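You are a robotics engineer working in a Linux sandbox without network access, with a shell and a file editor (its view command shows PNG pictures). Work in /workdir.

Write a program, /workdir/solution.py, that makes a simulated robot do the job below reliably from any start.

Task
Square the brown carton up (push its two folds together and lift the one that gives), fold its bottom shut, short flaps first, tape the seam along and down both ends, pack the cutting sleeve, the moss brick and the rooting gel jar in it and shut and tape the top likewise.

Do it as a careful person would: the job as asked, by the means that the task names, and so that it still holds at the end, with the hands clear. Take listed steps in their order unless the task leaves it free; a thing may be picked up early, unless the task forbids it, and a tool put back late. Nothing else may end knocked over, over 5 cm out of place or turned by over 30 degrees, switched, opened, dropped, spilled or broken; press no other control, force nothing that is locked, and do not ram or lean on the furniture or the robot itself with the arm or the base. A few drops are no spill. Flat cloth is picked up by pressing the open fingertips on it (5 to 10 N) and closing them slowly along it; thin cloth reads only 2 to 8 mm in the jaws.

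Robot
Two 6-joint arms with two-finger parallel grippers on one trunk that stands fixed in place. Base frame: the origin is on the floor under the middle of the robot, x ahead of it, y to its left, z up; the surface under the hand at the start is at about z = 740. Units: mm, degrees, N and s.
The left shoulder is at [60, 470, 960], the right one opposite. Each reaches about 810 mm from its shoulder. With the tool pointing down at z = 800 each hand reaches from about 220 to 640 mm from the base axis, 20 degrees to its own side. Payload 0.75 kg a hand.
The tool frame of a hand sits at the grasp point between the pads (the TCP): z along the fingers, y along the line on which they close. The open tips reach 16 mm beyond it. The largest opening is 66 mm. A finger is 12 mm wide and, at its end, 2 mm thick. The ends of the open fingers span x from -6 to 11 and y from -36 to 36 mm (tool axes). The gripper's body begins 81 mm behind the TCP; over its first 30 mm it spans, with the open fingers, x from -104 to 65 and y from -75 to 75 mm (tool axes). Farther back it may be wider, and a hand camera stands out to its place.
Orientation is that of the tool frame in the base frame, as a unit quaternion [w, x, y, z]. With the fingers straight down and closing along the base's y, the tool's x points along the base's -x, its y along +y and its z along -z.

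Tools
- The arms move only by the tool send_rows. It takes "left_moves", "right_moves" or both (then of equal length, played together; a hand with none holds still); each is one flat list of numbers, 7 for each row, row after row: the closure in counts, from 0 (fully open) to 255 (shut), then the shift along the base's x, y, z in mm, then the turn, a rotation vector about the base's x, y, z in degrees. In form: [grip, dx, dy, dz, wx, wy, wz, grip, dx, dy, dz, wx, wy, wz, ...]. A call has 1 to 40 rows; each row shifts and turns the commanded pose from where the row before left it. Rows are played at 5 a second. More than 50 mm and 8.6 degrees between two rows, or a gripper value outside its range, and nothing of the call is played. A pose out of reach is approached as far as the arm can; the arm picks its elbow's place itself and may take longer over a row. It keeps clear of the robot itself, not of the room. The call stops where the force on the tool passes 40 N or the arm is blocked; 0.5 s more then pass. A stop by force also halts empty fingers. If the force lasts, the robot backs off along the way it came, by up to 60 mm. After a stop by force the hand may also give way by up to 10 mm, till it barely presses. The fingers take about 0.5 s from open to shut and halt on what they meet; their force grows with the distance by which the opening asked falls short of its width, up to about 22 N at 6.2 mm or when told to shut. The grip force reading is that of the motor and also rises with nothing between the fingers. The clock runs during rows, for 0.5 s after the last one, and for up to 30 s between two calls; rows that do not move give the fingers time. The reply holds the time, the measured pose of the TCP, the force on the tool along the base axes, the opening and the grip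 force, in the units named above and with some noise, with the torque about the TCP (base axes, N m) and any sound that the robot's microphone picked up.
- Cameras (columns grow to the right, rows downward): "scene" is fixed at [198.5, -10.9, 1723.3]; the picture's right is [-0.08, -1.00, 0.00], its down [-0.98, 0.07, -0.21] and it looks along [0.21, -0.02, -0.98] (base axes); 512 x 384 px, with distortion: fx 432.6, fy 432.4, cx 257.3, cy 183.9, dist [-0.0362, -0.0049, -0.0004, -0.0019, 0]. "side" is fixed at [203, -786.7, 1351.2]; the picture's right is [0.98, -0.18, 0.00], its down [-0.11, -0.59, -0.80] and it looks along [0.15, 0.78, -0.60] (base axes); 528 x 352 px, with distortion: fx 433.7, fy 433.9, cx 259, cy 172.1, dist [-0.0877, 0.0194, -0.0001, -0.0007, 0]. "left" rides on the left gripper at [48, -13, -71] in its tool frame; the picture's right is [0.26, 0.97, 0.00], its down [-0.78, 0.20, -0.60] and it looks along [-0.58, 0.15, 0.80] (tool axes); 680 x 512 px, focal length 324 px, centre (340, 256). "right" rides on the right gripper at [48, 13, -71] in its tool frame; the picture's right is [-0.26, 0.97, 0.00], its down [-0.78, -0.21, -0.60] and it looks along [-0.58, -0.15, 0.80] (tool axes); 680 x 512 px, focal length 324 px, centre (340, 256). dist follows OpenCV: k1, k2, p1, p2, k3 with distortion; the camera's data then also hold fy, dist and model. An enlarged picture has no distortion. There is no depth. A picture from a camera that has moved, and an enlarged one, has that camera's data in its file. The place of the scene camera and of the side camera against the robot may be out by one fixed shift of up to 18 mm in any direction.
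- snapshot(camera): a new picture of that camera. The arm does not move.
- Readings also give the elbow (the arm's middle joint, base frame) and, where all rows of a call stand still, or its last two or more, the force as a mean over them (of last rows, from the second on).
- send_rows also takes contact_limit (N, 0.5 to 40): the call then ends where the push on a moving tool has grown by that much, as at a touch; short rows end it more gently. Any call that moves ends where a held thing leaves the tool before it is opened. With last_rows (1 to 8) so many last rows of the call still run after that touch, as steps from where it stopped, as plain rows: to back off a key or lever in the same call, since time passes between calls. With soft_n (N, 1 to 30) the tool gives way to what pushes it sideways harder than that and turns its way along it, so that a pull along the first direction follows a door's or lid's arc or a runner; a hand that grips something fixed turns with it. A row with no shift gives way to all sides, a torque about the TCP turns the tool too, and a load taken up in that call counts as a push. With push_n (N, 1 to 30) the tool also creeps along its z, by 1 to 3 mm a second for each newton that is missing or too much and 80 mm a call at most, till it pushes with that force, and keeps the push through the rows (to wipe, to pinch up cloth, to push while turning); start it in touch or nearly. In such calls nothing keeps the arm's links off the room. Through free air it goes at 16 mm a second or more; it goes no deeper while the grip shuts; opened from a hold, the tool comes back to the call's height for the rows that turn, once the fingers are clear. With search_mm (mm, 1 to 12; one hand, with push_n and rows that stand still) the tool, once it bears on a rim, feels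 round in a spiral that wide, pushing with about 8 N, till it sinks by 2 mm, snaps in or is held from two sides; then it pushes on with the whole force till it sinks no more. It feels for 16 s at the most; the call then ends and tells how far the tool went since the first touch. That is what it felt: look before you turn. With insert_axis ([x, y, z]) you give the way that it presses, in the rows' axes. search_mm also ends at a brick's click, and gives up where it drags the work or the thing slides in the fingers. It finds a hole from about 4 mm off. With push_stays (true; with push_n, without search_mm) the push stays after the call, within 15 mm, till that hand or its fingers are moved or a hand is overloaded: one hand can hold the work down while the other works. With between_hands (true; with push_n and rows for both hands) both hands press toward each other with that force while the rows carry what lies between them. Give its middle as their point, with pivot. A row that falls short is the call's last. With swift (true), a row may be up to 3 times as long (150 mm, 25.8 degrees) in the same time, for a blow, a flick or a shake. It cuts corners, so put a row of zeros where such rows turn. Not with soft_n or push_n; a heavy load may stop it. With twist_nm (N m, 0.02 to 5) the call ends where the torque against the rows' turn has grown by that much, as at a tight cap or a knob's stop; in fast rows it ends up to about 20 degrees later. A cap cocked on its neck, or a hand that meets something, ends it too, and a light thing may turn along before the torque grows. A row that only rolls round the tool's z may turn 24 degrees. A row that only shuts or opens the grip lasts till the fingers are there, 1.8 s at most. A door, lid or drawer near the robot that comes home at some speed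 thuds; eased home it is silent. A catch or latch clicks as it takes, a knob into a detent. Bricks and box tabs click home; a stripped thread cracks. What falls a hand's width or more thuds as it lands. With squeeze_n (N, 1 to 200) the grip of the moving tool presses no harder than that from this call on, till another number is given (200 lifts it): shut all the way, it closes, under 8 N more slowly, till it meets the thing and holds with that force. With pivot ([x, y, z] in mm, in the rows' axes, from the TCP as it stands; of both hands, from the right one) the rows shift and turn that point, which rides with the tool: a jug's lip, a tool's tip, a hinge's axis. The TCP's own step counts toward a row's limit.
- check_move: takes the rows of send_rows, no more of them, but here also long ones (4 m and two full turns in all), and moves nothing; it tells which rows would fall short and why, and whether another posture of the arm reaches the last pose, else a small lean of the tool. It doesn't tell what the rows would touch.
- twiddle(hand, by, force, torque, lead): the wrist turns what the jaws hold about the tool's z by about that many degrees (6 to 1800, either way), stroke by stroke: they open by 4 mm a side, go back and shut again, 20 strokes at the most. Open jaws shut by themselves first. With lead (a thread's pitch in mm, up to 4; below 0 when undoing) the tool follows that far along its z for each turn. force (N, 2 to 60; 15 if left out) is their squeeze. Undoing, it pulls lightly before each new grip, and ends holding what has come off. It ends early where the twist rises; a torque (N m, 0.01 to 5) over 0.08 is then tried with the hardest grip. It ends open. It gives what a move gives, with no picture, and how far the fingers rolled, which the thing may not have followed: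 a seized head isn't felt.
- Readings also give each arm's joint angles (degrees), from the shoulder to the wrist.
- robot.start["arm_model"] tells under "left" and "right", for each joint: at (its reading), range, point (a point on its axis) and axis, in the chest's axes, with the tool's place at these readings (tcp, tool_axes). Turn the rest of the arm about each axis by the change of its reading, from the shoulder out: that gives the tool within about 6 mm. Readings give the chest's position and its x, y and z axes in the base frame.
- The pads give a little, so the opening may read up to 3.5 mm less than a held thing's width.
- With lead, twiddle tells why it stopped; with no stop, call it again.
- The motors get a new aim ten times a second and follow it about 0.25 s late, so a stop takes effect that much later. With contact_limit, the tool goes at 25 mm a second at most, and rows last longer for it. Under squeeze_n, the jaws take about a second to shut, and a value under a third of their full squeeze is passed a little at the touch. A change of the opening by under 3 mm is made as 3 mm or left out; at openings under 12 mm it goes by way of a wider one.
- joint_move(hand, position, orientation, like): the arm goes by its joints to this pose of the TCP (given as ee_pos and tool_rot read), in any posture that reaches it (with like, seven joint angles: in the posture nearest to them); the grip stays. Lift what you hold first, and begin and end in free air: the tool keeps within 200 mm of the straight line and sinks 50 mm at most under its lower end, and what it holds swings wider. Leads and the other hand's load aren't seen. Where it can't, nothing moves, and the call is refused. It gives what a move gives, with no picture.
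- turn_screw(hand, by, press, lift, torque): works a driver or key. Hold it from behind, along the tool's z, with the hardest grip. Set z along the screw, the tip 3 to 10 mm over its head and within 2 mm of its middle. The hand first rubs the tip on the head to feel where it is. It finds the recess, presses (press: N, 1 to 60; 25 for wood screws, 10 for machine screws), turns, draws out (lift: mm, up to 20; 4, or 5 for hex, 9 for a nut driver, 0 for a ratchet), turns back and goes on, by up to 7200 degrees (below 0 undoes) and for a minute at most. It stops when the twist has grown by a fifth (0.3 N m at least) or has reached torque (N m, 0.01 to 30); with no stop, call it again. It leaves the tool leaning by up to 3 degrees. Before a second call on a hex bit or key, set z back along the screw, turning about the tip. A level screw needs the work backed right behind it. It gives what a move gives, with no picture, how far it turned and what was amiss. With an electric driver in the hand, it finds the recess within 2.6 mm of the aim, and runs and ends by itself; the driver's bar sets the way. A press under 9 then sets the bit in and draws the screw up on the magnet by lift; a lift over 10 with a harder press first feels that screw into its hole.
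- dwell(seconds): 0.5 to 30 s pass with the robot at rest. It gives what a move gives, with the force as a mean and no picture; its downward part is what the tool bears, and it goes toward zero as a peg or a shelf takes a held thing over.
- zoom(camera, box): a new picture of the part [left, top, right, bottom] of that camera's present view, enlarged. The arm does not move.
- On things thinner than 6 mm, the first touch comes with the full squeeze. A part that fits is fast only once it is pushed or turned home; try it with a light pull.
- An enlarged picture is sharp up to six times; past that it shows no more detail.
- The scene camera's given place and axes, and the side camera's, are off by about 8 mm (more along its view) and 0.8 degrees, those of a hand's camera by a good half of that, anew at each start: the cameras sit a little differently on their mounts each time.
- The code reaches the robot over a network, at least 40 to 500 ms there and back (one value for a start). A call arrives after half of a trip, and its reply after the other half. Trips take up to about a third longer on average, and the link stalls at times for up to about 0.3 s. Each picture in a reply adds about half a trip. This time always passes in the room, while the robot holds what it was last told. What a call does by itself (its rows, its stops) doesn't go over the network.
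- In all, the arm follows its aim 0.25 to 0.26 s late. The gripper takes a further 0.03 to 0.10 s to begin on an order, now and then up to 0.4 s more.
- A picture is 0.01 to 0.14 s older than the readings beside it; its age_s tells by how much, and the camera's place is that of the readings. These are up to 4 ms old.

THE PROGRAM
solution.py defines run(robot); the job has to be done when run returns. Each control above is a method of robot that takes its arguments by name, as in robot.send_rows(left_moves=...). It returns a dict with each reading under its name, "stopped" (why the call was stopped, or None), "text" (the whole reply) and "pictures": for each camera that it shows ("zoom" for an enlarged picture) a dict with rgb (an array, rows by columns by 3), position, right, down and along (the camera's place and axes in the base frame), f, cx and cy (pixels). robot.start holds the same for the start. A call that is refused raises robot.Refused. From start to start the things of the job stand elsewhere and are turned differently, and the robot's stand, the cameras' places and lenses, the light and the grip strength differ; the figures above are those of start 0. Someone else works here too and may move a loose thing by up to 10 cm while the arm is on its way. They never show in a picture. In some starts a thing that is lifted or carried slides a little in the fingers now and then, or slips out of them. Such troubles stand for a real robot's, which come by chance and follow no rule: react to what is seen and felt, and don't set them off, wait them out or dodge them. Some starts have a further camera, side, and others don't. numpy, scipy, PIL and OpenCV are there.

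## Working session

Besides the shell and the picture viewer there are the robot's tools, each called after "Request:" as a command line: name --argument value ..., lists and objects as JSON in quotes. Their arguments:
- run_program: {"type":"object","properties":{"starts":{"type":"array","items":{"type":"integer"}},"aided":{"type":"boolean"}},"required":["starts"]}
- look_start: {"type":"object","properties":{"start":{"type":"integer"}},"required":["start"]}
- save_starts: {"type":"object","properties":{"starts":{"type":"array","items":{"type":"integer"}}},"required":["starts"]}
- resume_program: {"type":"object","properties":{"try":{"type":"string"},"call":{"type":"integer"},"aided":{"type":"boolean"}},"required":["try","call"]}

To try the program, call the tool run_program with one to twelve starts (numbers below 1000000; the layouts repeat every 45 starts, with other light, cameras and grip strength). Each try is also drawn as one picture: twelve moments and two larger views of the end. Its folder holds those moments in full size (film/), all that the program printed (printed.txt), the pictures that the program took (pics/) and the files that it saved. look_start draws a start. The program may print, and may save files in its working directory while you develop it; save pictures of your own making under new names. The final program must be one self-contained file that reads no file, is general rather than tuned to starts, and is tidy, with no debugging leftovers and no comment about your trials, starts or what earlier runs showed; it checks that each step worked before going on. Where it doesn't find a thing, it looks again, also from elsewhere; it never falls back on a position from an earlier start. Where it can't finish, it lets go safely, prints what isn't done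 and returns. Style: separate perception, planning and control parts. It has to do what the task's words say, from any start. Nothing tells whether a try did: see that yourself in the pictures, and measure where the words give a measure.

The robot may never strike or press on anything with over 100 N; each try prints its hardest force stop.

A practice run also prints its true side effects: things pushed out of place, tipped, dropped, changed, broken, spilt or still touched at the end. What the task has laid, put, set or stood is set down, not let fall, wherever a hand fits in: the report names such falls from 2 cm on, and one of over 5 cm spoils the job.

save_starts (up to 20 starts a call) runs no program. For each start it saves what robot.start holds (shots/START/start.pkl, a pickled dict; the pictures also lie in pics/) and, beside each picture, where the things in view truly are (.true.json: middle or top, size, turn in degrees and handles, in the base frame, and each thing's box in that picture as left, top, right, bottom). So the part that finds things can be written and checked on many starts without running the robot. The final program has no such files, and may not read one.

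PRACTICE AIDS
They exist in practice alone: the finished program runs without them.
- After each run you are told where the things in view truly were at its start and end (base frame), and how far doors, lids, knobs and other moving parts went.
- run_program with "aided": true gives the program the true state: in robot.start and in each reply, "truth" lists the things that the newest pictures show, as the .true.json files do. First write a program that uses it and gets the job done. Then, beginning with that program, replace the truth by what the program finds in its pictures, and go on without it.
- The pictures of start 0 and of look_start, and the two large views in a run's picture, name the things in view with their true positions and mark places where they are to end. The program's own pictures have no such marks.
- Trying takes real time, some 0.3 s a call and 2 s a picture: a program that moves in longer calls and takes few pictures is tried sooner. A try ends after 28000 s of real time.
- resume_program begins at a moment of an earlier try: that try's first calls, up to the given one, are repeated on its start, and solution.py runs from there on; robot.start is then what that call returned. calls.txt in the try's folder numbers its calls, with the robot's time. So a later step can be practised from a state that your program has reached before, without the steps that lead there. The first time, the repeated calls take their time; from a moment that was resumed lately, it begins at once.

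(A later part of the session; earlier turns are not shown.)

Request:
run_program --starts '[91,92,93,94,95,96,97,98,99,100,101,102]' --aided true

```text
start 91: the program ran to its end; ended at 2142 s after 857 calls; force stops 0; side effects: none; picture: runs/120_start91/film.png
truly, at the start (base frame, mm): brown carton middle [457.0, -34.0, 742.0], turned -83.0 degrees; cutting sleeve middle [550.0, 180.0, 759.0], turned -79.0 degrees; brown carton inside top [412.0, -40.0, 818.0], turned -83.0 degrees; moss brick middle [452.0, 156.0, 756.0], turned -78.0 degrees; rooting gel jar middle [372.0, 176.0, 760.0], turned -78.0 degrees; brown carton front bottom flap middle [368.0, -45.0, 742.0], turned to 0.0 degrees (shut 90.0, open 0.0); brown carton left bottom flap middle [368.0, -10.0, 748.0], turned to 0.0 degrees (shut 90.0, open 0.0); brown carton back bottom flap middle [387.0, -194.0, 751.0], turned to 0.0 degrees (shut 90.0, open 0.0); brown carton right bottom flap middle [395.0, -228.0, 744.0], turned to -0.0 degrees (shut 90.0, open 0.0); brown carton left wall middle [452.0, 1.0, 748.0], turned to 2.0 degrees (shut 90.0, open 0.0); brown carton back wall middle [475.0, -183.0, 751.0], turned to 178.0 degrees (shut 90.0, open 0.0); brown carton right wall middle [480.0, -218.0, 744.0], turned to 2.0 degrees (shut 90.0, open 0.0); brown carton left top flap middle [536.0, 11.0, 748.0], turned to 0.0 degrees (shut 90.0, open 0.0); brown carton front top flap middle [545.0, -23.0, 742.0], turned to 0.0 degrees (shut 90.0, open 0.0); brown carton back top flap middle [563.0, -172.0, 751.0], turned to 0.0 degrees (shut 90.0, open 0.0); brown carton right top flap middle [564.0, -207.0, 744.0], turned to -0.0 degrees (shut 90.0, open 0.0)
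truly, at the end (base frame, mm): brown carton middle [310.0, -43.0, 792.0], turned 91.0 degrees; cutting sleeve middle [391.0, -42.0, 763.0], turned 0.0 degrees; brown carton inside top [386.0, -42.0, 748.0], turned 91.0 degrees; moss brick middle [416.0, -42.0, 798.0], turned 0.0 degrees; rooting gel jar middle [343.0, -42.0, 802.0], turned -129.0 degrees; red tape gun middle [497.0, -525.0, 769.0], turned -5.0 degrees; brown carton left top flap middle [387.0, -115.0, 835.0], turned to 96.9 degrees (shut 90.0, open 0.0); brown carton left wall middle [388.0, -153.0, 792.0], turned to 89.4 degrees (shut 90.0, open 0.0)
truly, parts that move: brown carton front bottom flap turns from 90 (shut) to 0 (open) degrees: 0 at the start, -1.5 to 90.8 on the way, 90.1 at the end; brown carton left bottom flap turns from 90 (shut) to 0 (open) degrees: 0 at the start, 0 to 162.8 on the way, 93.2 at the end; brown carton back bottom flap turns from 90 (shut) to 0 (open) degrees: 0 at the start, -1.4 to 90.8 on the way, 90.1 at the end; brown carton right bottom flap turns from 90 (shut) to 0 (open) degrees: -0 at the start, -0 to 163.2 on the way, 93.5 at the end; brown carton left wall turns from 90 (shut) to 0 (open) degrees: 2 at the start, 2 to 135 on the way, 89.4 at the end; brown carton back wall turns from 90 (shut) to 0 (open) degrees: 178 at the start, 45 to 178 on the way, 90.6 at the end; brown carton right wall turns from 90 (shut) to 0 (open) degrees: 2 at the start, 2 to 135 on the way, 89.4 at the end; brown carton left top flap turns from 90 (shut) to 0 (open) degrees: 0 at the start, 0 to 163.5 on the way, 96.9 at the end

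start 92: the program ran to its end; ended at 2084 s after 885 calls; force stops 0; side effects: none; picture: runs/120_start92/film.png
truly, at the start (base frame, mm): brown carton middle [436.0, -61.0, 742.0], turned -97.0 degrees; cutting sleeve middle [561.0, 155.0, 759.0], turned -89.0 degrees; brown carton inside top [391.0, -55.0, 818.0], turned -97.0 degrees; moss brick middle [468.0, 136.0, 756.0], turned -88.0 degrees; rooting gel jar middle [372.0, 160.0, 760.0], turned -87.0 degrees; brown carton left bottom flap middle [356.0, -15.0, 748.0], turned to 0.0 degrees (shut 90.0, open 0.0); brown carton front bottom flap middle [348.0, -50.0, 742.0], turned to 0.0 degrees (shut 90.0, open 0.0); brown carton back bottom flap middle [329.0, -198.0, 751.0], turned to 0.0 degrees (shut 90.0, open 0.0); brown carton left wall middle [440.0, -26.0, 748.0], turned to 2.0 degrees (shut 90.0, open 0.0); brown carton right bottom flap middle [328.0, -234.0, 744.0], turned to -0.0 degrees (shut 90.0, open 0.0); brown carton back wall middle [417.0, -209.0, 751.0], turned to 178.0 degrees (shut 90.0, open 0.0); brown carton right wall middle [413.0, -244.0, 744.0], turned to 2.0 degrees (shut 90.0, open 0.0); brown carton left top flap middle [524.0, -36.0, 748.0], turned to 0.0 degrees (shut 90.0, open 0.0); brown carton front top flap middle [524.0, -72.0, 742.0], turned to 0.0 degrees (shut 90.0, open 0.0); brown carton back top flap middle [505.0, -220.0, 751.0], turned to 0.0 degrees (shut 90.0, open 0.0); brown carton right top flap middle [497.0, -255.0, 744.0], turned to -0.0 degrees (shut 90.0, open 0.0)
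truly, at the end (base frame, mm): brown carton middle [306.0, -38.0, 792.0], turned 89.0 degrees; cutting sleeve middle [386.0, -39.0, 763.0], turned -1.0 degrees; brown carton inside top [382.0, -39.0, 748.0], turned 89.0 degrees; moss brick middle [411.0, -41.0, 798.0], turned 180.0 degrees; rooting gel jar middle [341.0, -40.0, 802.0], turned -139.0 degrees; red tape gun middle [423.0, -537.0, 769.0], turned 24.0 degrees; brown carton left top flap middle [382.0, -114.0, 836.0], turned to 95.1 degrees (shut 90.0, open 0.0); brown carton left wall middle [381.0, -152.0, 792.0], turned to 90.4 degrees (shut 90.0, open 0.0)
truly, parts that move: brown carton left bottom flap turns from 90 (shut) to 0 (open) degrees: 0 at the start, 0 to 162.8 on the way, 93.1 at the end; brown carton front bottom flap turns from 90 (shut) to 0 (open) degrees: 0 at the start, -1.5 to 90.8 on the way, 90.1 at the end; brown carton back bottom flap turns from 90 (shut) to 0 (open) degrees: 0 at the start, -1.4 to 90.7 on the way, 90.1 at the end; brown carton left wall turns from 90 (shut) to 0 (open) degrees: 2 at the start, 2 to 135 on the way, 90.4 at the end; brown carton right bottom flap turns from 90 (shut) to 0 (open) degrees: -0 at the start, -0 to 164 on the way, 94.1 at the end; brown carton back wall turns from 90 (shut) to 0 (open) degrees: 178 at the start, 45 to 178 on the way, 89.6 at the end; brown carton right wall turns from 90 (shut) to 0 (open) degrees: 2 at the start, 2 to 135 on the way, 90.4 at the end; brown carton left top flap turns from 90 (shut) to 0 (open) degrees: 0 at the start, 0 to 159.1 on the way, 95.1 at the end

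start 93: the program ran to its end; ended at 1968 s after 844 calls; force stops 0; side effects: none; picture: runs/120_start93/film.png
truly, at the start (base frame, mm): brown carton middle [428.0, -191.0, 742.0], turned -106.0 degrees; cutting sleeve middle [558.0, 13.0, 759.0], turned -86.0 degrees; brown carton inside top [385.0, -179.0, 818.0], turned -106.0 degrees; moss brick middle [440.0, -8.0, 756.0], turned -90.0 degrees; rooting gel jar middle [361.0, 13.0, 760.0], turned -96.0 degrees; brown carton back wall middle [386.0, -335.0, 751.0], turned to 178.0 degrees (shut 90.0, open 0.0); brown carton back bottom flap middle [301.0, -310.0, 751.0], turned to 0.0 degrees (shut 90.0, open 0.0); brown carton left bottom flap middle [357.0, -134.0, 748.0], turned to 0.0 degrees (shut 90.0, open 0.0); brown carton back top flap middle [471.0, -360.0, 751.0], turned to 0.0 degrees (shut 90.0, open 0.0); brown carton front bottom flap middle [343.0, -166.0, 742.0], turned to 0.0 degrees (shut 90.0, open 0.0); brown carton left wall middle [438.0, -158.0, 748.0], turned to 2.0 degrees (shut 90.0, open 0.0); brown carton front top flap middle [513.0, -216.0, 742.0], turned to 0.0 degrees (shut 90.0, open 0.0); brown carton left top flap middle [520.0, -181.0, 748.0], turned to 0.0 degrees (shut 90.0, open 0.0); carton leaflet middle [761.0, 41.0, 873.0], turned -71.0 degrees
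truly, at the end (base frame, mm): brown carton middle [306.0, -46.0, 792.0], turned 90.0 degrees; cutting sleeve middle [387.0, -47.0, 763.0], turned -1.0 degrees; brown carton inside top [383.0, -46.0, 748.0], turned 90.0 degrees; moss brick middle [409.0, -48.0, 798.0], turned 179.0 degrees; rooting gel jar middle [340.0, -50.0, 802.0], turned -149.0 degrees; brown carton left top flap middle [383.0, -120.0, 834.0], turned to 97.5 degrees (shut 90.0, open 0.0); brown carton left wall middle [383.0, -158.0, 792.0], turned to 89.4 degrees (shut 90.0, open 0.0)
truly, parts that move: brown carton back wall turns from 90 (shut) to 0 (open) degrees: 178 at the start, 45 to 178 on the way, 90.6 at the end; brown carton back bottom flap turns from 90 (shut) to 0 (open) degrees: 0 at the start, -1.5 to 90.8 on the way, 90.1 at the end; brown carton left bottom flap turns from 90 (shut) to 0 (open) degrees: 0 at the start, 0 to 162.9 on the way, 93.2 at the end; brown carton back top flap turns from 90 (shut) to 0 (open) degrees: 0 at the start, -0.8 to 90.8 on the way, 90.7 at the end; brown carton front bottom flap turns from 90 (shut) to 0 (open) degrees: 0 at the start, -1.4 to 90.8 on the way, 90.1 at the end; brown carton left wall turns from 90 (shut) to 0 (open) degrees: 2 at the start, 2 to 135 on the way, 89.4 at the end; brown carton front top flap turns from 90 (shut) to 0 (open) degrees: 0 at the start, -0.7 to 90.8 on the way, 90.8 at the end; brown carton left top flap turns from 90 (shut) to 0 (open) degrees: 0 at the start, 0 to 163.6 on the way, 97.5 at the end

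start 94: the program ran to its end; ended at 2561 s after 1085 calls; force stops 0; side effects: none; picture: runs/120_start94/film.png
truly, at the start (base frame, mm): brown carton middle [474.0, -281.0, 742.0], turned -99.0 degrees; cutting sleeve middle [558.0, 2.0, 759.0], turned -90.0 degrees; brown carton inside top [430.0, -274.0, 818.0], turned -99.0 degrees; moss brick middle [450.0, 21.0, 756.0], turned -71.0 degrees; rooting gel jar middle [366.0, -1.0, 760.0], turned -100.0 degrees; brown carton back wall middle [452.0, -429.0, 751.0], turned to 178.0 degrees (shut 90.0, open 0.0); brown carton back bottom flap middle [364.0, -416.0, 751.0], turned to 0.0 degrees (shut 90.0, open 0.0); brown carton back top flap middle [539.0, -442.0, 751.0], turned to 0.0 degrees (shut 90.0, open 0.0); brown carton front bottom flap middle [386.0, -267.0, 742.0], turned to 0.0 degrees (shut 90.0, open 0.0); brown carton left wall middle [480.0, -246.0, 748.0], turned to 2.0 degrees (shut 90.0, open 0.0); brown carton left bottom flap middle [396.0, -233.0, 748.0], turned to 0.0 degrees (shut 90.0, open 0.0); brown carton front top flap middle [562.0, -294.0, 742.0], turned to 0.0 degrees (shut 90.0, open 0.0); brown carton left top flap middle [564.0, -259.0, 748.0], turned to 0.0 degrees (shut 90.0, open 0.0); red tape gun middle [428.0, -669.0, 769.0], turned -4.0 degrees
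truly, at the end (base frame, mm): brown carton middle [306.0, -40.0, 792.0], turned 89.0 degrees; cutting sleeve middle [384.0, -43.0, 763.0], turned -3.0 degrees; brown carton inside top [383.0, -42.0, 748.0], turned 89.0 degrees; moss brick middle [412.0, -47.0, 798.0], turned 178.0 degrees; rooting gel jar middle [339.0, -42.0, 802.0], turned -152.0 degrees; brown carton left top flap middle [381.0, -115.0, 834.0], turned to 97.3 degrees (shut 90.0, open 0.0); brown carton left wall middle [381.0, -153.0, 792.0], turned to 89.4 degrees (shut 90.0, open 0.0); red tape gun middle [425.0, -674.0, 769.0], turned -5.0 degrees
truly, parts that move: brown carton back wall turns from 90 (shut) to 0 (open) degrees: 178 at the start, 45 to 178 on the way, 90.6 at the end; brown carton back bottom flap turns from 90 (shut) to 0 (open) degrees: 0 at the start, -1.4 to 90.8 on the way, 90.1 at the end; brown carton back top flap turns from 90 (shut) to 0 (open) degrees: 0 at the start, -1.2 to 90.9 on the way, 90.8 at the end; brown carton front bottom flap turns from 90 (shut) to 0 (open) degrees: 0 at the start, -1.5 to 90.8 on the way, 90.1 at the end; brown carton left wall turns from 90 (shut) to 0 (open) degrees: 2 at the start, 2 to 135 on the way, 89.4 at the end; brown carton left bottom flap turns from 90 (shut) to 0 (open) degrees: 0 at the start, 0 to 163.9 on the way, 92 at the end; brown carton front top flap turns from 90 (shut) to 0 (open) degrees: 0 at the start, -1 to 90.8 on the way, 90.7 at the end; brown carton left top flap turns from 90 (shut) to 0 (open) degrees: 0 at the start, 0 to 163.1 on the way, 97.3 at the end

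start 95: the program ran to its end; ended at 2246 s after 948 calls; force stops 0; side effects: none; picture: runs/120_start95/film.png
truly, at the start (base frame, mm): brown carton middle [430.0, -195.0, 742.0], turned -90.0 degrees; cutting sleeve middle [560.0, 70.0, 759.0], turned -90.0 degrees; brown carton inside top [385.0, -195.0, 818.0], turned -90.0 degrees; moss brick middle [460.0, 70.0, 756.0], turned -90.0 degrees; rooting gel jar middle [360.0, 70.0, 760.0], turned -90.0 degrees; brown carton back wall middle [430.0, -345.0, 751.0], turned to 178.0 degrees (shut 90.0, open 0.0); brown carton back top flap middle [519.0, -345.0, 751.0], turned to 0.0 degrees (shut 90.0, open 0.0); brown carton back bottom flap middle [341.0, -345.0, 751.0], turned to 0.0 degrees (shut 90.0, open 0.0); brown carton left wall middle [430.0, -160.0, 748.0], turned to 2.0 degrees (shut 90.0, open 0.0); brown carton front top flap middle [519.0, -195.0, 742.0], turned to 0.0 degrees (shut 90.0, open 0.0); brown carton front bottom flap middle [341.0, -195.0, 742.0], turned to 0.0 degrees (shut 90.0, open 0.0); brown carton left top flap middle [515.0, -160.0, 748.0], turned to 0.0 degrees (shut 90.0, open 0.0); brown carton left bottom flap middle [345.0, -160.0, 748.0], turned to 0.0 degrees (shut 90.0, open 0.0); red tape gun middle [470.0, -610.0, 769.0], turned 0.0 degrees
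truly, at the end (base frame, mm): brown carton middle [316.0, -46.0, 792.0], turned 90.0 degrees; cutting sleeve middle [397.0, -47.0, 763.0], turned 0.0 degrees; brown carton inside top [393.0, -46.0, 748.0], turned 90.0 degrees; moss brick middle [421.0, -47.0, 797.0], turned -179.0 degrees; rooting gel jar middle [350.0, -47.0, 801.0], turned -141.0 degrees; brown carton left top flap middle [392.0, -118.0, 837.0], turned to 93.0 degrees (shut 90.0, open 0.0); brown carton left wall middle [393.0, -156.0, 792.0], turned to 88.7 degrees (shut 90.0, open 0.0); red tape gun middle [536.0, -613.0, 769.0], turned 0.0 degrees
truly, parts that move: brown carton back wall turns from 90 (shut) to 0 (open) degrees: 178 at the start, 45 to 178 on the way, 91.3 at the end; brown carton back top flap turns from 90 (shut) to 0 (open) degrees: 0 at the start, -1.4 to 90.7 on the way, 90.5 at the end; brown carton back bottom flap turns from 90 (shut) to 0 (open) degrees: 0 at the start, -1.4 to 90.5 on the way, 90 at the end; brown carton left wall turns from 90 (shut) to 0 (open) degrees: 2 at the start, 2 to 135 on the way, 88.7 at the end; brown carton front top flap turns from 90 (shut) to 0 (open) degrees: 0 at the start, -0.8 to 90.5 on the way, 90.5 at the end; brown carton front bottom flap turns from 90 (shut) to 0 (open) degrees: 0 at the start, -1.5 to 90.6 on the way, 90 at the end; brown carton left top flap turns from 90 (shut) to 0 (open) degrees: 0 at the start, 0 to 159.2 on the way, 93 at the end; brown carton left bottom flap turns from 90 (shut) to 0 (open) degrees: 0 at the start, 0 to 159.9 on the way, 89.7 at the end

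start 96: the program ran to its end; ended at 2197 s after 953 calls; force stops 0; side effects: none; picture: runs/120_start96/film.png
truly, at the start (base frame, mm): brown carton middle [418.0, -122.0, 742.0], turned -89.0 degrees; cutting sleeve middle [556.0, 115.0, 759.0], turned -87.0 degrees; brown carton inside top [373.0, -123.0, 818.0], turned -89.0 degrees; moss brick middle [456.0, 180.0, 756.0], turned -109.0 degrees; rooting gel jar middle [368.0, 141.0, 760.0], turned -94.0 degrees; brown carton back bottom flap middle [332.0, -274.0, 751.0], turned to 0.0 degrees (shut 90.0, open 0.0); brown carton back wall middle [421.0, -272.0, 751.0], turned to 178.0 degrees (shut 90.0, open 0.0); brown carton front bottom flap middle [329.0, -124.0, 742.0], turned to 0.0 degrees (shut 90.0, open 0.0); brown carton left bottom flap middle [332.0, -89.0, 748.0], turned to 0.0 degrees (shut 90.0, open 0.0); brown carton left wall middle [417.0, -87.0, 748.0], turned to 2.0 degrees (shut 90.0, open 0.0); brown carton right bottom flap middle [337.0, -309.0, 744.0], turned to -0.0 degrees (shut 90.0, open 0.0); brown carton right wall middle [422.0, -308.0, 744.0], turned to 2.0 degrees (shut 90.0, open 0.0); brown carton back top flap middle [510.0, -270.0, 751.0], turned to 0.0 degrees (shut 90.0, open 0.0); brown carton front top flap middle [507.0, -120.0, 742.0], turned to 0.0 degrees (shut 90.0, open 0.0); brown carton left top flap middle [502.0, -85.0, 748.0], turned to 0.0 degrees (shut 90.0, open 0.0); brown carton right top flap middle [507.0, -306.0, 744.0], turned to -0.0 degrees (shut 90.0, open 0.0)
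truly, at the end (base frame, mm): brown carton middle [312.0, -43.0, 792.0], turned 90.0 degrees; cutting sleeve middle [392.0, -43.0, 763.0], turned -1.0 degrees; brown carton inside top [388.0, -43.0, 748.0], turned 90.0 degrees; moss brick middle [417.0, -45.0, 798.0], turned 179.0 degrees; rooting gel jar middle [346.0, -44.0, 802.0], turned -145.0 degrees; red tape gun middle [456.0, -548.0, 769.0], turned -19.0 degrees; brown carton left top flap middle [389.0, -117.0, 837.0], turned to 92.5 degrees (shut 90.0, open 0.0); brown carton left wall middle [388.0, -155.0, 792.0], turned to 90.1 degrees (shut 90.0, open 0.0)
truly, parts that move: brown carton back bottom flap turns from 90 (shut) to 0 (open) degrees: 0 at the start, -1.5 to 90.7 on the way, 90.1 at the end; brown carton back wall turns from 90 (shut) to 0 (open) degrees: 178 at the start, 45 to 178 on the way, 89.9 at the end; brown carton front bottom flap turns from 90 (shut) to 0 (open) degrees: 0 at the start, -1.5 to 90.8 on the way, 90.1 at the end; brown carton left bottom flap turns from 90 (shut) to 0 (open) degrees: 0 at the start, 0 to 162.8 on the way, 92.5 at the end; brown carton left wall turns from 90 (shut) to 0 (open) degrees: 2 at the start, 2 to 135 on the way, 90.1 at the end; brown carton right bottom flap turns from 90 (shut) to 0 (open) degrees: -0 at the start, -0 to 161.9 on the way, 90.4 at the end; brown carton right wall turns from 90 (shut) to 0 (open) degrees: 2 at the start, 2 to 135 on the way, 90.1 at the end; brown carton back top flap turns from 90 (shut) to 0 (open) degrees: 0 at the start, -1 to 90.6 on the way, 90.4 at the end

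start 97: the program ran to its end; ended at 2146 s after 851 calls; force stops 0; side effects: none; picture: runs/120_start97/film.png
truly, at the start (base frame, mm): brown carton middle [388.0, -233.0, 742.0], turned -113.0 degrees; cutting sleeve middle [513.0, 70.0, 759.0], turned -112.0 degrees; brown carton inside top [347.0, -216.0, 818.0], turned -113.0 degrees; moss brick middle [419.0, 42.0, 756.0], turned -90.0 degrees; rooting gel jar middle [328.0, 83.0, 760.0], turned -78.0 degrees; brown carton front top flap middle [470.0, -268.0, 742.0], turned to 0.0 degrees (shut 90.0, open 0.0); brown carton left top flap middle [480.0, -234.0, 748.0], turned to 0.0 degrees (shut 90.0, open 0.0); brown carton left wall middle [402.0, -201.0, 748.0], turned to 2.0 degrees (shut 90.0, open 0.0); brown carton back top flap middle [412.0, -406.0, 751.0], turned to 0.0 degrees (shut 90.0, open 0.0); brown carton back wall middle [330.0, -372.0, 751.0], turned to 178.0 degrees (shut 90.0, open 0.0); brown carton left bottom flap middle [323.0, -168.0, 748.0], turned to 0.0 degrees (shut 90.0, open 0.0); brown carton front bottom flap middle [306.0, -199.0, 742.0], turned to 0.0 degrees (shut 90.0, open 0.0); brown carton right top flap middle [395.0, -437.0, 744.0], turned to -0.0 degrees (shut 90.0, open 0.0); brown carton right wall middle [316.0, -404.0, 744.0], turned to 2.0 degrees (shut 90.0, open 0.0); brown carton back bottom flap middle [248.0, -337.0, 751.0], turned to 0.0 degrees (shut 90.0, open 0.0); brown carton right bottom flap middle [238.0, -371.0, 744.0], turned to -0.0 degrees (shut 90.0, open 0.0)
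truly, at the end (base frame, mm): brown carton middle [307.0, -44.0, 792.0], turned 90.0 degrees; cutting sleeve middle [388.0, -45.0, 763.0], turned 1.0 degrees; brown carton inside top [384.0, -43.0, 748.0], turned 90.0 degrees; moss brick middle [410.0, -42.0, 798.0], turned -179.0 degrees; rooting gel jar middle [340.0, -45.0, 802.0], turned -129.0 degrees; red tape gun middle [407.0, -648.0, 769.0], turned -17.0 degrees; brown carton left top flap middle [385.0, -119.0, 834.0], turned to 97.6 degrees (shut 90.0, open 0.0); brown carton left wall middle [385.0, -157.0, 792.0], turned to 91.0 degrees (shut 90.0, open 0.0)
truly, parts that move: brown carton front top flap turns from 90 (shut) to 0 (open) degrees: 0 at the start, -0.9 to 90.7 on the way, 90.7 at the end; brown carton left top flap turns from 90 (shut) to 0 (open) degrees: 0 at the start, 0 to 163.1 on the way, 97.6 at the end; brown carton left wall turns from 90 (shut) to 0 (open) degrees: 2 at the start, 2 to 135 on the way, 91 at the end; brown carton back top flap turns from 90 (shut) to 0 (open) degrees: 0 at the start, -0.7 to 90.7 on the way, 90.7 at the end; brown carton back wall turns from 90 (shut) to 0 (open) degrees: 178 at the start, 45 to 178 on the way, 89 at the end; brown carton left bottom flap turns from 90 (shut) to 0 (open) degrees: 0 at the start, 0 to 162.3 on the way, 92.2 at the end; brown carton front bottom flap turns from 90 (shut) to 0 (open) degrees: 0 at the start, -1.5 to 90.8 on the way, 90 at the end; brown carton right top flap turns from 90 (shut) to 0 (open) degrees: -0 at the start, -0 to 162.8 on the way, 97.4 at the end

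start 98: the program ran to its end; ended at 2022 s after 865 calls; force stops 0; side effects: none; picture: runs/120_start98/film.png
truly, at the start (base frame, mm): brown carton middle [412.0, -129.0, 742.0], turned -116.0 degrees; cutting sleeve middle [552.0, 91.0, 759.0], turned -73.0 degrees; brown carton inside top [372.0, -109.0, 818.0], turned -116.0 degrees; moss brick middle [448.0, 62.0, 756.0], turned -91.0 degrees; rooting gel jar middle [376.0, 86.0, 760.0], turned -72.0 degrees; brown carton back wall middle [347.0, -264.0, 751.0], turned to 178.0 degrees (shut 90.0, open 0.0); brown carton back bottom flap middle [267.0, -225.0, 751.0], turned to 0.0 degrees (shut 90.0, open 0.0); brown carton right wall middle [332.0, -296.0, 744.0], turned to 2.0 degrees (shut 90.0, open 0.0); brown carton back top flap middle [428.0, -302.0, 751.0], turned to 0.0 degrees (shut 90.0, open 0.0); brown carton left wall middle [427.0, -97.0, 748.0], turned to 2.0 degrees (shut 90.0, open 0.0); brown carton left bottom flap middle [351.0, -60.0, 748.0], turned to 0.0 degrees (shut 90.0, open 0.0); brown carton front bottom flap middle [332.0, -90.0, 742.0], turned to 0.0 degrees (shut 90.0, open 0.0); brown carton right bottom flap middle [256.0, -259.0, 744.0], turned to -0.0 degrees (shut 90.0, open 0.0); brown carton front top flap middle [492.0, -167.0, 742.0], turned to 0.0 degrees (shut 90.0, open 0.0); brown carton right top flap middle [409.0, -332.0, 744.0], turned to -0.0 degrees (shut 90.0, open 0.0); brown carton left top flap middle [504.0, -134.0, 748.0], turned to 0.0 degrees (shut 90.0, open 0.0)
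truly, at the end (base frame, mm): brown carton middle [306.0, -44.0, 792.0], turned 91.0 degrees; cutting sleeve middle [385.0, -45.0, 763.0], turned 0.0 degrees; brown carton inside top [383.0, -43.0, 748.0], turned 91.0 degrees; moss brick middle [409.0, -45.0, 798.0], turned -178.0 degrees; rooting gel jar middle [337.0, -47.0, 802.0], turned -152.0 degrees; red tape gun middle [435.0, -642.0, 769.0], turned 0.0 degrees; brown carton left top flap middle [384.0, -117.0, 833.0], turned to 98.6 degrees (shut 90.0, open 0.0); brown carton left wall middle [385.0, -155.0, 792.0], turned to 90.3 degrees (shut 90.0, open 0.0)
truly, parts that move: brown carton back wall turns from 90 (shut) to 0 (open) degrees: 178 at the start, 45 to 178 on the way, 89.7 at the end; brown carton back bottom flap turns from 90 (shut) to 0 (open) degrees: 0 at the start, 0 to 90.7 on the way, 90.1 at the end; brown carton right wall turns from 90 (shut) to 0 (open) degrees: 2 at the start, 2 to 135 on the way, 90.3 at the end; brown carton back top flap turns from 90 (shut) to 0 (open) degrees: 0 at the start, -0.8 to 90.9 on the way, 90.8 at the end; brown carton left wall turns from 90 (shut) to 0 (open) degrees: 2 at the start, 2 to 135 on the way, 90.3 at the end; brown carton left bottom flap turns from 90 (shut) to 0 (open) degrees: 0 at the start, 0 to 163.4 on the way, 93.3 at the end; brown carton front bottom flap turns from 90 (shut) to 0 (open) degrees: 0 at the start, 0 to 90.8 on the way, 90.1 at the end; brown carton right bottom flap turns from 90 (shut) to 0 (open) degrees: -0 at the start, -0 to 162.2 on the way, 92.8 at the end

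start 99: the program ran to its end; ended at 1869 s after 824 calls; force stops 0; side effects: none; picture: runs/120_start99/film.png
truly, at the start (base frame, mm): brown carton middle [458.0, -78.0, 742.0], turned -114.0 degrees; cutting sleeve middle [547.0, 289.0, 759.0], turned -88.0 degrees; brown carton inside top [417.0, -60.0, 818.0], turned -114.0 degrees; moss brick middle [462.0, 221.0, 756.0], turned -76.0 degrees; rooting gel jar middle [375.0, 269.0, 760.0], turned -78.0 degrees; brown carton back bottom flap middle [316.0, -179.0, 751.0], turned to 0.0 degrees (shut 90.0, open 0.0); brown carton front bottom flap middle [377.0, -42.0, 742.0], turned to 0.0 degrees (shut 90.0, open 0.0); brown carton left bottom flap middle [394.0, -11.0, 748.0], turned to 0.0 degrees (shut 90.0, open 0.0); brown carton back wall middle [397.0, -215.0, 751.0], turned to 178.0 degrees (shut 90.0, open 0.0); brown carton right bottom flap middle [305.0, -212.0, 744.0], turned to -0.0 degrees (shut 90.0, open 0.0); brown carton left wall middle [472.0, -46.0, 748.0], turned to 2.0 degrees (shut 90.0, open 0.0); brown carton back top flap middle [478.0, -251.0, 751.0], turned to 0.0 degrees (shut 90.0, open 0.0); brown carton front top flap middle [539.0, -114.0, 742.0], turned to 0.0 degrees (shut 90.0, open 0.0); brown carton left top flap middle [550.0, -80.0, 748.0], turned to 0.0 degrees (shut 90.0, open 0.0); red tape gun middle [439.0, -426.0, 769.0], turned -20.0 degrees; carton leaflet middle [754.0, 156.0, 873.0], turned -91.0 degrees
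truly, at the end (base frame, mm): brown carton middle [312.0, -36.0, 792.0], turned 89.0 degrees; cutting sleeve middle [390.0, -39.0, 763.0], turned 0.0 degrees; brown carton inside top [388.0, -37.0, 748.0], turned 89.0 degrees; moss brick middle [414.0, -35.0, 798.0], turned 0.0 degrees; rooting gel jar middle [342.0, -34.0, 802.0], turned -160.0 degrees; red tape gun middle [441.0, -426.0, 769.0], turned -19.0 degrees; brown carton left top flap middle [387.0, -110.0, 834.0], turned to 98.1 degrees (shut 90.0, open 0.0); brown carton left wall middle [387.0, -148.0, 792.0], turned to 89.4 degrees (shut 90.0, open 0.0)
truly, parts that move: brown carton back bottom flap turns from 90 (shut) to 0 (open) degrees: 0 at the start, -1.4 to 90.8 on the way, 90.1 at the end; brown carton front bottom flap turns from 90 (shut) to 0 (open) degrees: 0 at the start, -1.4 to 90.8 on the way, 90.1 at the end; brown carton left bottom flap turns from 90 (shut) to 0 (open) degrees: 0 at the start, 0 to 159 on the way, 90.4 at the end; brown carton back wall turns from 90 (shut) to 0 (open) degrees: 178 at the start, 45 to 178 on the way, 90.6 at the end; brown carton right bottom flap turns from 90 (shut) to 0 (open) degrees: -0 at the start, -0 to 163.4 on the way, 93.3 at the end; brown carton left wall turns from 90 (shut) to 0 (open) degrees: 2 at the start, 2 to 135 on the way, 89.4 at the end; brown carton back top flap turns from 90 (shut) to 0 (open) degrees: 0 at the start, -1.1 to 90.9 on the way, 90.8 at the end; brown carton front top flap turns from 90 (shut) to 0 (open) degrees: 0 at the start, -1.4 to 90.8 on the way, 90.8 at the end

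start 100: the program ran to its end; ended at 2139 s after 917 calls; force stops 0; side effects: none; picture: runs/120_start100/film.png
truly, at the start (base frame, mm): brown carton middle [307.0, -167.0, 742.0], turned -98.0 degrees; cutting sleeve middle [451.0, 46.0, 759.0], turned -74.0 degrees; brown carton inside top [263.0, -161.0, 818.0], turned -98.0 degrees; moss brick middle [363.0, 46.0, 756.0], turned -81.0 degrees; rooting gel jar middle [279.0, 87.0, 760.0], turned -82.0 degrees; red tape gun middle [312.0, -613.0, 769.0], turned -7.0 degrees; brown carton right top flap middle [364.0, -363.0, 744.0], turned to -0.0 degrees (shut 90.0, open 0.0); brown carton back top flap middle [373.0, -329.0, 751.0], turned to 0.0 degrees (shut 90.0, open 0.0); brown carton back wall middle [285.0, -316.0, 751.0], turned to 178.0 degrees (shut 90.0, open 0.0); brown carton left bottom flap middle [228.0, -120.0, 748.0], turned to 0.0 degrees (shut 90.0, open 0.0); brown carton left wall middle [312.0, -133.0, 748.0], turned to 2.0 degrees (shut 90.0, open 0.0); brown carton left top flap middle [396.0, -145.0, 748.0], turned to 0.0 degrees (shut 90.0, open 0.0); brown carton front bottom flap middle [219.0, -155.0, 742.0], turned to 0.0 degrees (shut 90.0, open 0.0); brown carton back bottom flap middle [197.0, -303.0, 751.0], turned to 0.0 degrees (shut 90.0, open 0.0); brown carton front top flap middle [395.0, -180.0, 742.0], turned to 0.0 degrees (shut 90.0, open 0.0)
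truly, at the end (base frame, mm): brown carton middle [469.0, -38.0, 792.0], turned -90.0 degrees; cutting sleeve middle [388.0, -36.0, 763.0], turned -179.0 degrees; brown carton inside top [392.0, -38.0, 748.0], turned -90.0 degrees; moss brick middle [360.0, -37.0, 797.0], turned 0.0 degrees; rooting gel jar middle [437.0, -124.0, 771.0], turned -89.0 degrees; red tape gun middle [312.0, -613.0, 769.0], turned -6.0 degrees; brown carton right top flap middle [392.0, -111.0, 837.0], turned to 93.1 degrees (shut 90.0, open 0.0); brown carton right wall middle [392.0, -149.0, 792.0], turned to 90.0 degrees (shut 90.0, open 0.0)
truly, parts that move: brown carton right top flap turns from 90 (shut) to 0 (open) degrees: -0 at the start, -0 to 159.4 on the way, 93.1 at the end; brown carton back top flap turns from 90 (shut) to 0 (open) degrees: 0 at the start, -1.9 to 90.6 on the way, 90.5 at the end; brown carton back wall turns from 90 (shut) to 0 (open) degrees: 178 at the start, 45 to 178 on the way, 90 at the end; brown carton left bottom flap turns from 90 (shut) to 0 (open) degrees: 0 at the start, 0 to 158.5 on the way, 89.7 at the end; brown carton left wall turns from 90 (shut) to 0 (open) degrees: 2 at the start, 2 to 135 on the way, 90 at the end; brown carton left top flap turns from 90 (shut) to 0 (open) degrees: 0 at the start, 0 to 160.1 on the way, 93.3 at the end; brown carton front bottom flap turns from 90 (shut) to 0 (open) degrees: 0 at the start, -1.2 to 90.5 on the way, 90 at the end; brown carton back bottom flap turns from 90 (shut) to 0 (open) degrees: 0 at the start, -1.2 to 90.5 on the way, 90 at the end

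start 101: the program ran to its end; ended at 2296 s after 964 calls; force stops 0; side effects: none; picture: runs/120_start101/film.png
truly, at the start (base frame, mm): brown carton middle [407.0, -182.0, 742.0], turned -102.0 degrees; cutting sleeve middle [551.0, 28.0, 759.0], turned -74.0 degrees; brown carton inside top [364.0, -173.0, 818.0], turned -102.0 degrees; moss brick middle [437.0, 53.0, 756.0], turned -83.0 degrees; rooting gel jar middle [366.0, 84.0, 760.0], turned -93.0 degrees; brown carton back wall middle [376.0, -328.0, 751.0], turned to 178.0 degrees (shut 90.0, open 0.0); brown carton back top flap middle [463.0, -347.0, 751.0], turned to 0.0 degrees (shut 90.0, open 0.0); brown carton left wall middle [415.0, -148.0, 748.0], turned to 2.0 degrees (shut 90.0, open 0.0); brown carton front top flap middle [494.0, -201.0, 742.0], turned to 0.0 degrees (shut 90.0, open 0.0); brown carton back bottom flap middle [289.0, -310.0, 751.0], turned to 0.0 degrees (shut 90.0, open 0.0); brown carton left top flap middle [498.0, -165.0, 748.0], turned to 0.0 degrees (shut 90.0, open 0.0); brown carton front bottom flap middle [320.0, -163.0, 742.0], turned to 0.0 degrees (shut 90.0, open 0.0); brown carton left bottom flap middle [332.0, -130.0, 748.0], turned to 0.0 degrees (shut 90.0, open 0.0); red tape gun middle [418.0, -620.0, 769.0], turned 18.0 degrees
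truly, at the end (base frame, mm): brown carton middle [306.0, -44.0, 792.0], turned 90.0 degrees; cutting sleeve middle [385.0, -42.0, 763.0], turned -1.0 degrees; brown carton inside top [383.0, -45.0, 748.0], turned 90.0 degrees; moss brick middle [411.0, -45.0, 798.0], turned 179.0 degrees; rooting gel jar middle [336.0, -42.0, 801.0], turned -144.0 degrees; red tape gun middle [422.0, -623.0, 769.0], turned 19.0 degrees; brown carton left top flap middle [382.0, -117.0, 837.0], turned to 93.6 degrees (shut 90.0, open 0.0); brown carton left wall middle [383.0, -155.0, 792.0], turned to 88.9 degrees (shut 90.0, open 0.0)
truly, parts that move: brown carton back wall turns from 90 (shut) to 0 (open) degrees: 178 at the start, 45 to 178 on the way, 91.1 at the end; brown carton back top flap turns from 90 (shut) to 0 (open) degrees: 0 at the start, -0.3 to 90.7 on the way, 90.5 at the end; brown carton left wall turns from 90 (shut) to 0 (open) degrees: 2 at the start, 2 to 135 on the way, 88.9 at the end; brown carton front top flap turns from 90 (shut) to 0 (open) degrees: 0 at the start, -0.7 to 90.5 on the way, 90.5 at the end; brown carton back bottom flap turns from 90 (shut) to 0 (open) degrees: 0 at the start, -1.4 to 90.7 on the way, 90 at the end; brown carton left top flap turns from 90 (shut) to 0 (open) degrees: 0 at the start, 0 to 160 on the way, 93.6 at the end; brown carton front bottom flap turns from 90 (shut) to 0 (open) degrees: 0 at the start, -1.4 to 90.8 on the way, 90 at the end; brown carton left bottom flap turns from 90 (shut) to 0 (open) degrees: 0 at the start, 0 to 161.5 on the way, 91 at the end

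start 102: the program ran to its end; ended at 2064 s after 909 calls; force stops 1, the hardest at 40 N; side effects: none; picture: runs/120_start102/film.png
truly, at the start (base frame, mm): brown carton middle [427.0, -119.0, 742.0], turned -81.0 degrees; cutting sleeve middle [498.0, 191.0, 759.0], turned -88.0 degrees; brown carton inside top [382.0, -125.0, 818.0], turned -81.0 degrees; moss brick middle [405.0, 213.0, 756.0], turned -87.0 degrees; rooting gel jar middle [320.0, 217.0, 760.0], turned -108.0 degrees; brown carton left bottom flap middle [337.0, -97.0, 748.0], turned to 0.0 degrees (shut 90.0, open 0.0); brown carton front bottom flap middle [339.0, -132.0, 742.0], turned to 0.0 degrees (shut 90.0, open 0.0); brown carton left wall middle [421.0, -84.0, 748.0], turned to 2.0 degrees (shut 90.0, open 0.0); brown carton back bottom flap middle [361.0, -280.0, 751.0], turned to 0.0 degrees (shut 90.0, open 0.0); brown carton back wall middle [449.0, -267.0, 751.0], turned to 178.0 degrees (shut 90.0, open 0.0); brown carton left top flap middle [505.0, -71.0, 748.0], turned to 0.0 degrees (shut 90.0, open 0.0); brown carton front top flap middle [514.0, -105.0, 742.0], turned to 0.0 degrees (shut 90.0, open 0.0); carton leaflet middle [691.0, 140.0, 873.0], turned -100.0 degrees; brown carton back top flap middle [537.0, -254.0, 751.0], turned to 0.0 degrees (shut 90.0, open 0.0); red tape gun middle [367.0, -465.0, 769.0], turned 19.0 degrees
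truly, at the end (base frame, mm): brown carton middle [316.0, -40.0, 792.0], turned 91.0 degrees; cutting sleeve middle [396.0, -39.0, 763.0], turned 2.0 degrees; brown carton inside top [392.0, -39.0, 748.0], turned 91.0 degrees; moss brick middle [421.0, -40.0, 797.0], turned -179.0 degrees; rooting gel jar middle [345.0, -37.0, 801.0], turned -159.0 degrees; red tape gun middle [371.0, -546.0, 769.0], turned 27.0 degrees; brown carton left top flap middle [393.0, -113.0, 835.0], turned to 95.7 degrees (shut 90.0, open 0.0); brown carton left wall middle [394.0, -150.0, 792.0], turned to 89.8 degrees (shut 90.0, open 0.0)
truly, parts that move: brown carton left bottom flap turns from 90 (shut) to 0 (open) degrees: 0 at the start, 0 to 159.3 on the way, 89.7 at the end; brown carton front bottom flap turns from 90 (shut) to 0 (open) degrees: 0 at the start, -1.4 to 90.6 on the way, 90 at the end; brown carton left wall turns from 90 (shut) to 0 (open) degrees: 2 at the start, 2 to 135 on the way, 89.8 at the end; brown carton back bottom flap turns from 90 (shut) to 0 (open) degrees: 0 at the start, -1.4 to 90.6 on the way, 90 at the end; brown carton back wall turns from 90 (shut) to 0 (open) degrees: 178 at the start, 45 to 178 on the way, 90.2 at the end; brown carton left top flap turns from 90 (shut) to 0 (open) degrees: 0 at the start, 0 to 159.8 on the way, 95.7 at the end; brown carton front top flap turns from 90 (shut) to 0 (open) degrees: 0 at the start, -1 to 90.9 on the way, 90.7 at the end; brown carton back top flap turns from 90 (shut) to 0 (open) degrees: 0 at the start, -1.2 to 90.9 on the way, 90.7 at the end
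```

```bash
cd /workdir && python tools/sum.py 120 | sed -E 's/[0-9]+:STOP row 29[^;]*; //g; s/[0-9]+:ERR [^;]*; //g' | cut -c1-900; grep -h "comedown" runs/120_start*/log.txt | head -30
```

```text
120_start100 {'open_up': 3} ## ALL DONE call 917 t 2205
120_start101 {'put_aside': 5, 'recover': 4, 'turn': 20, 'tape_half': 5} Trying to put the goods aside: the left hand lands on something.; 162:STOP row 6 (left hand): the held thing left the tool; 175:jar 0.35; 291:MOVED; Trying to turn the carton: the carton is not where it was.; 865:STOP row 7 (right hand): the held thing left the tool; 960:share 0.5; ## ALL DONE call 964 t 2374
120_start102 {'open_up': 2, 'recover': 3, 'turn': 20, 'stow': 4} 158:STOP row 1 (right hand):  40 N ; 163:OFF left q [56 26 42 5 91 1] goal [57 22 53 4 84 1]; 254:MOVED; Trying to turn the carton: the carton is not where it was.; 546:STOP row 7 (left hand): the held thing left the tool; ## ALL DONE call 909 t 2149
120_start91 {} ## ALL DONE call 857 t 2210
120_start92 {} ## ALL DONE call 885 t 2181
120_start93 {} ## ALL DONE call 844 t 2102
120_start94 {'put_aside': 6, 'recover': 4, 'slide_flat': 2, 'turn': 21, 'tape_half': 6, 'stow': 4} 84:sleeve 0.44; 127:STOP row 8 (left hand): the held thing left the tool; 613:jar 0.24; 617:jar 0.35; Trying to pack the rooting gel jar: the rooting gel jar is not where it was.; 661:jar 0.32; 918:STOP row 11 (right hand): the held thing left the tool; 980:STOP row 6 (right hand): the held thing left the tool; ## ALL DONE call 1085 t 2716
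120_start95 {'tape_half': 5} 118:sleeve 0.41; 359:bare 48; 361:bare 48; 709:STOP row 1 (right hand): the held thing left the tool; ## ALL DONE call 948 t 2400
120_start96 {'turn': 20, 'tape_half': 5, 'recover': 2} 314:STOP row 38 (right hand): the held thing left the tool; 314:thud; 319:OFF left q [58 7 58 2 90 1] goal [57 5 66 4 87 -0]; 328:bare 48; 330:bare 48; 339:gun 0.39; 339:gun 0.41; 345:gun 0.13; 355:STOP row 7 (right hand): the held thing left the tool; 373:gun 0.41; 379:gun 0.12; ## ALL DONE call 953 t 2373
120_start97 {'slide_flat': 2} 116:sleeve 0.42; 629:share 0.5; ## ALL DONE call 851 t 2264
120_start98 {'turn': 20} ## ALL DONE call 865 t 2076
120_start99 {} ## ALL DONE call 824 t 2005
[101] comedown lag left [-1.6  0.2  3.8]
[100] comedown lag left [1.2 2.8 2.6]
[861] comedown lag right [ 3.7 -1.   2.1]
[435] comedown lag right [ 2.4 -1.1  3.2]
[604] comedown lag left [ 3.4 -2.1  3.4]
[631] comedown lag left [2.2 0.4 3.6]
[635] comedown lag left [ 2.5 -1.2  3.1]
[752] comedown lag right [ 2.6 -1.5  4.3]
[862] comedown lag right [ 2.5 -3.   1.8]
[144] comedown lag left [ 2.5 -2.5  3.2]
[307] comedown lag right [0.2 0.  4.4]
[704] comedown lag right [ 2.1 -0.5  3.6]
[123] comedown lag left [ 0.1 -0.9  4.8]
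[142] comedown lag left [ 0.2 -4.7  1.5]
[520] comedown lag left [-2.8  2.7  2.6]
[553] comedown lag left [ 4.3 -2.7  4.4]
[726] comedown lag right [ 3.4 -0.5  6.9]
[415] comedown lag right [ 1.5 -2.4  5.2]
[544] comedown lag left [ 0.8 -0.8  4.1]
[101] comedown lag left [ 0.  -0.9  4.8]
[122] comedown lag left [1.  1.5 3.9]
[347] comedown lag right [3.2 0.3 3.1]
[686] comedown lag left [ 1.3 -1.6  3.8]
[974] comedown lag right [ 1.1 -1.9  4.8]
[314] comedown lag right [0.9 2.7 3.5]
[495] comedown lag right [ 3.3 -2.3  3.6]
[606] comedown lag left [-1.3 -3.4  3.3]
[793] comedown lag right [1.6 1.1 4. ]
[305] comedown lag right [ 3.  -1.3  5.9]
[102] comedown lag left [2.5 2.3 3.5]
```

```bash
cd /workdir && grep -n "## pack" runs/120_start100/log.txt; sed -n '/## pack/,$p' runs/120_start100/log.txt | cut -c1-170 | head -120; ls runs/120_start100 | head -20; ls runs/120_start100/film
```

```text
80:## pack the goods call 565 t 1291 robot t 1303.7
## pack the goods call 565 t 1291 robot t 1303.7
[565] > stow cutting sleeve
[565] > turn 90
[578] EST 0 [372.3  30.2 793.   90.1  89.8] [0.2 0.  1.7 0.4] 0.83
[585] sleeve [500.5 250.  740. ] 0.5 0.71 err [-0.4  3. ] -0.3 z 759.0 tilt 0
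[601] EST 0 [371.6  29.3 792.9  90.3  90. ] [ 0.1 -0.2  1.2  0.7] 0.76
[605] > stow moss brick
[610] brick [369. 250. 740.] 0.0 0.68 err [-0.9  1.5] 0.2 z 756.0 tilt 0
[630] EST 0 [372.   29.9 792.9  90.4  89.9] [-0.8 -0.8  1.4  1.2] 0.67
[634] > stow rooting gel jar
[639] jar [280.  249.5 740. ] 0.0 0.6 err [-1.9  0.8] 83.2 z 760.0 tilt 0
[657] EST 0 [374.9  29.6 792.9  90.6  89.8] [0.3 0.  1.3 0.4] 0.72
## fold the top shut call 661 t 1481 robot t 1494.7
[661] > fold_flaps 87.0
[661] > fold_short_flaps 87.0 2
[661] > turn 90
[672] EST 0 [370.6 -14.7 792.1  89.9  90. ] [-0.1  0.9  1.2  0.6] 0.72
[687] EST 0 [375.4 -14.1 792.4  89.6  89.7] [-0.3 92.8  1.2 94. ] 0.71
[687] > turn 0
[700] EST 0 [368.7 -12.8 794.3  46.6  89.8] [ 0.1 94.9  1.6 94.7] 0.71
[700] > turn 0
[713] EST 0 [368.  -15.6 792.7   0.2  89.9] [ 1.  93.6  1.7 93.3] 0.75
[727] EST 0 [371.4 -14.9 791.3   0.1  90.3] [53.6 93.6 53.3 93.3] 0.74
## tape the top call 727 t 1676 robot t 1676.0
[727] > turn 90
[740] EST 0 [385.8 -56.3 792.8  44.7  90.2] [53.3 93.6 53.4 93.3] 0.76
[740] > turn 90
[753] EST 0 [388.1 -53.1 791.2  90.1  90. ] [53.7 93.5 52.8 93.3] 0.8
[753] > tape_half 0
[754] > lift_gun
[757] gun [ 226.6 -625.4  769. ] [-5. -0.  0.] 0.86 err [7.  0.7 0. ]
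[777] held [ 2.6 -1.5 16.1] [ 44.3 -33.5 229. ] 0.9 true [ 6.2 -1.3 11.6] [ 45.4 -37.2 224.4]
[781] held [ 3.5 -1.5 15.4] [ 41.8 -33.5 229. ] 0.89 true [ 5.9 -0.4 11.2] [ 42.1 -36.6 224.5]
[787] held [ 1.5 -1.5 16.8] [ 41.8 -33.5 230. ] 0.85 true [ 5.5 -1.  11.3] [ 42.9 -37.2 224.4]
[794] > return_gun
[803] EST 0 [390.4 -38.7 793.1  91.4  89.9] [89.8 93.5 90.  93.3] 0.71
[805] bare 0
[805] > turn 270
[818] EST 0 [384.9 -54.9 793.2 134.4  89.9] [90.8 93.5 91.6 93.3] 0.71
[818] > turn 270
[831] EST 0 [389.  -53.4 792.8 188.3  89.9] [89.4 93.5 90.3 93.3] 0.67
[831] > turn 270
[844] EST 0 [384.7 -55.5 794.1 225.   89.9] [91.1 93.5 91.1 93.3] 0.73
[844] > turn 270
[857] EST 0 [389.3 -52.1 793.3 270.   89.9] [90.1 93.5 90.1 93.3] 0.73
[859] bare 126
[861] bare 126
[861] > tape_half 0
[862] > lift_gun
[866] gun [ 231.7 -625.8  769. ] [-4.7 -0.   0. ] 0.87 err [7.  0.7 0. ]
[887] held [ 2.  -1.5 15.1] [ 41.3 -33.5 228.5] 0.9 true [ 6.2 -2.2  9.7] [ 39.5 -36.3 223.8]
[893] held [ 3.5 -1.5 14.9] [ 41.8 -33.5 228.5] 0.89 true [ 6.8 -1.2 10. ] [ 40.1 -34.5 224.3]
[897] held [ 3.5 -1.5 14.6] [ 39.8 -33.5 228.5] 0.87 true [ 5.7  0.3 10.8] [ 39.2 -33.4 224.9]
[904] > return_gun
[913] EST 0 [389.7 -36.9 793.   89.8  90.1] [91.8 93.3 88.9 93.5] 0.53
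[915] bare 0
## ALL DONE call 917 t 2205
calls.txt
film
film.png
k_b418.pkl
k_b471.pkl
k_b473.pkl
k_b527.pkl
k_b805.pkl
k_b859.pkl
k_b861.pkl
k_b915.pkl
k_f100_sleeve.pkl
k_f116_sleeve.pkl
k_f119_brick.pkl
k_f135_brick.pkl
k_f139_jar.pkl
k_f155_jar.pkl
k_f585_sleeve.pkl
k_f610_brick.pkl
k_f639_jar.pkl
00_0s.png
01_122s.png
02_330s.png
03_771s.png
04_964s.png
05_1183s.png
06_1440s.png
07_1588s.png
08_1742s.png
09_1901s.png
10_2046s.png
11_2139s.png
```

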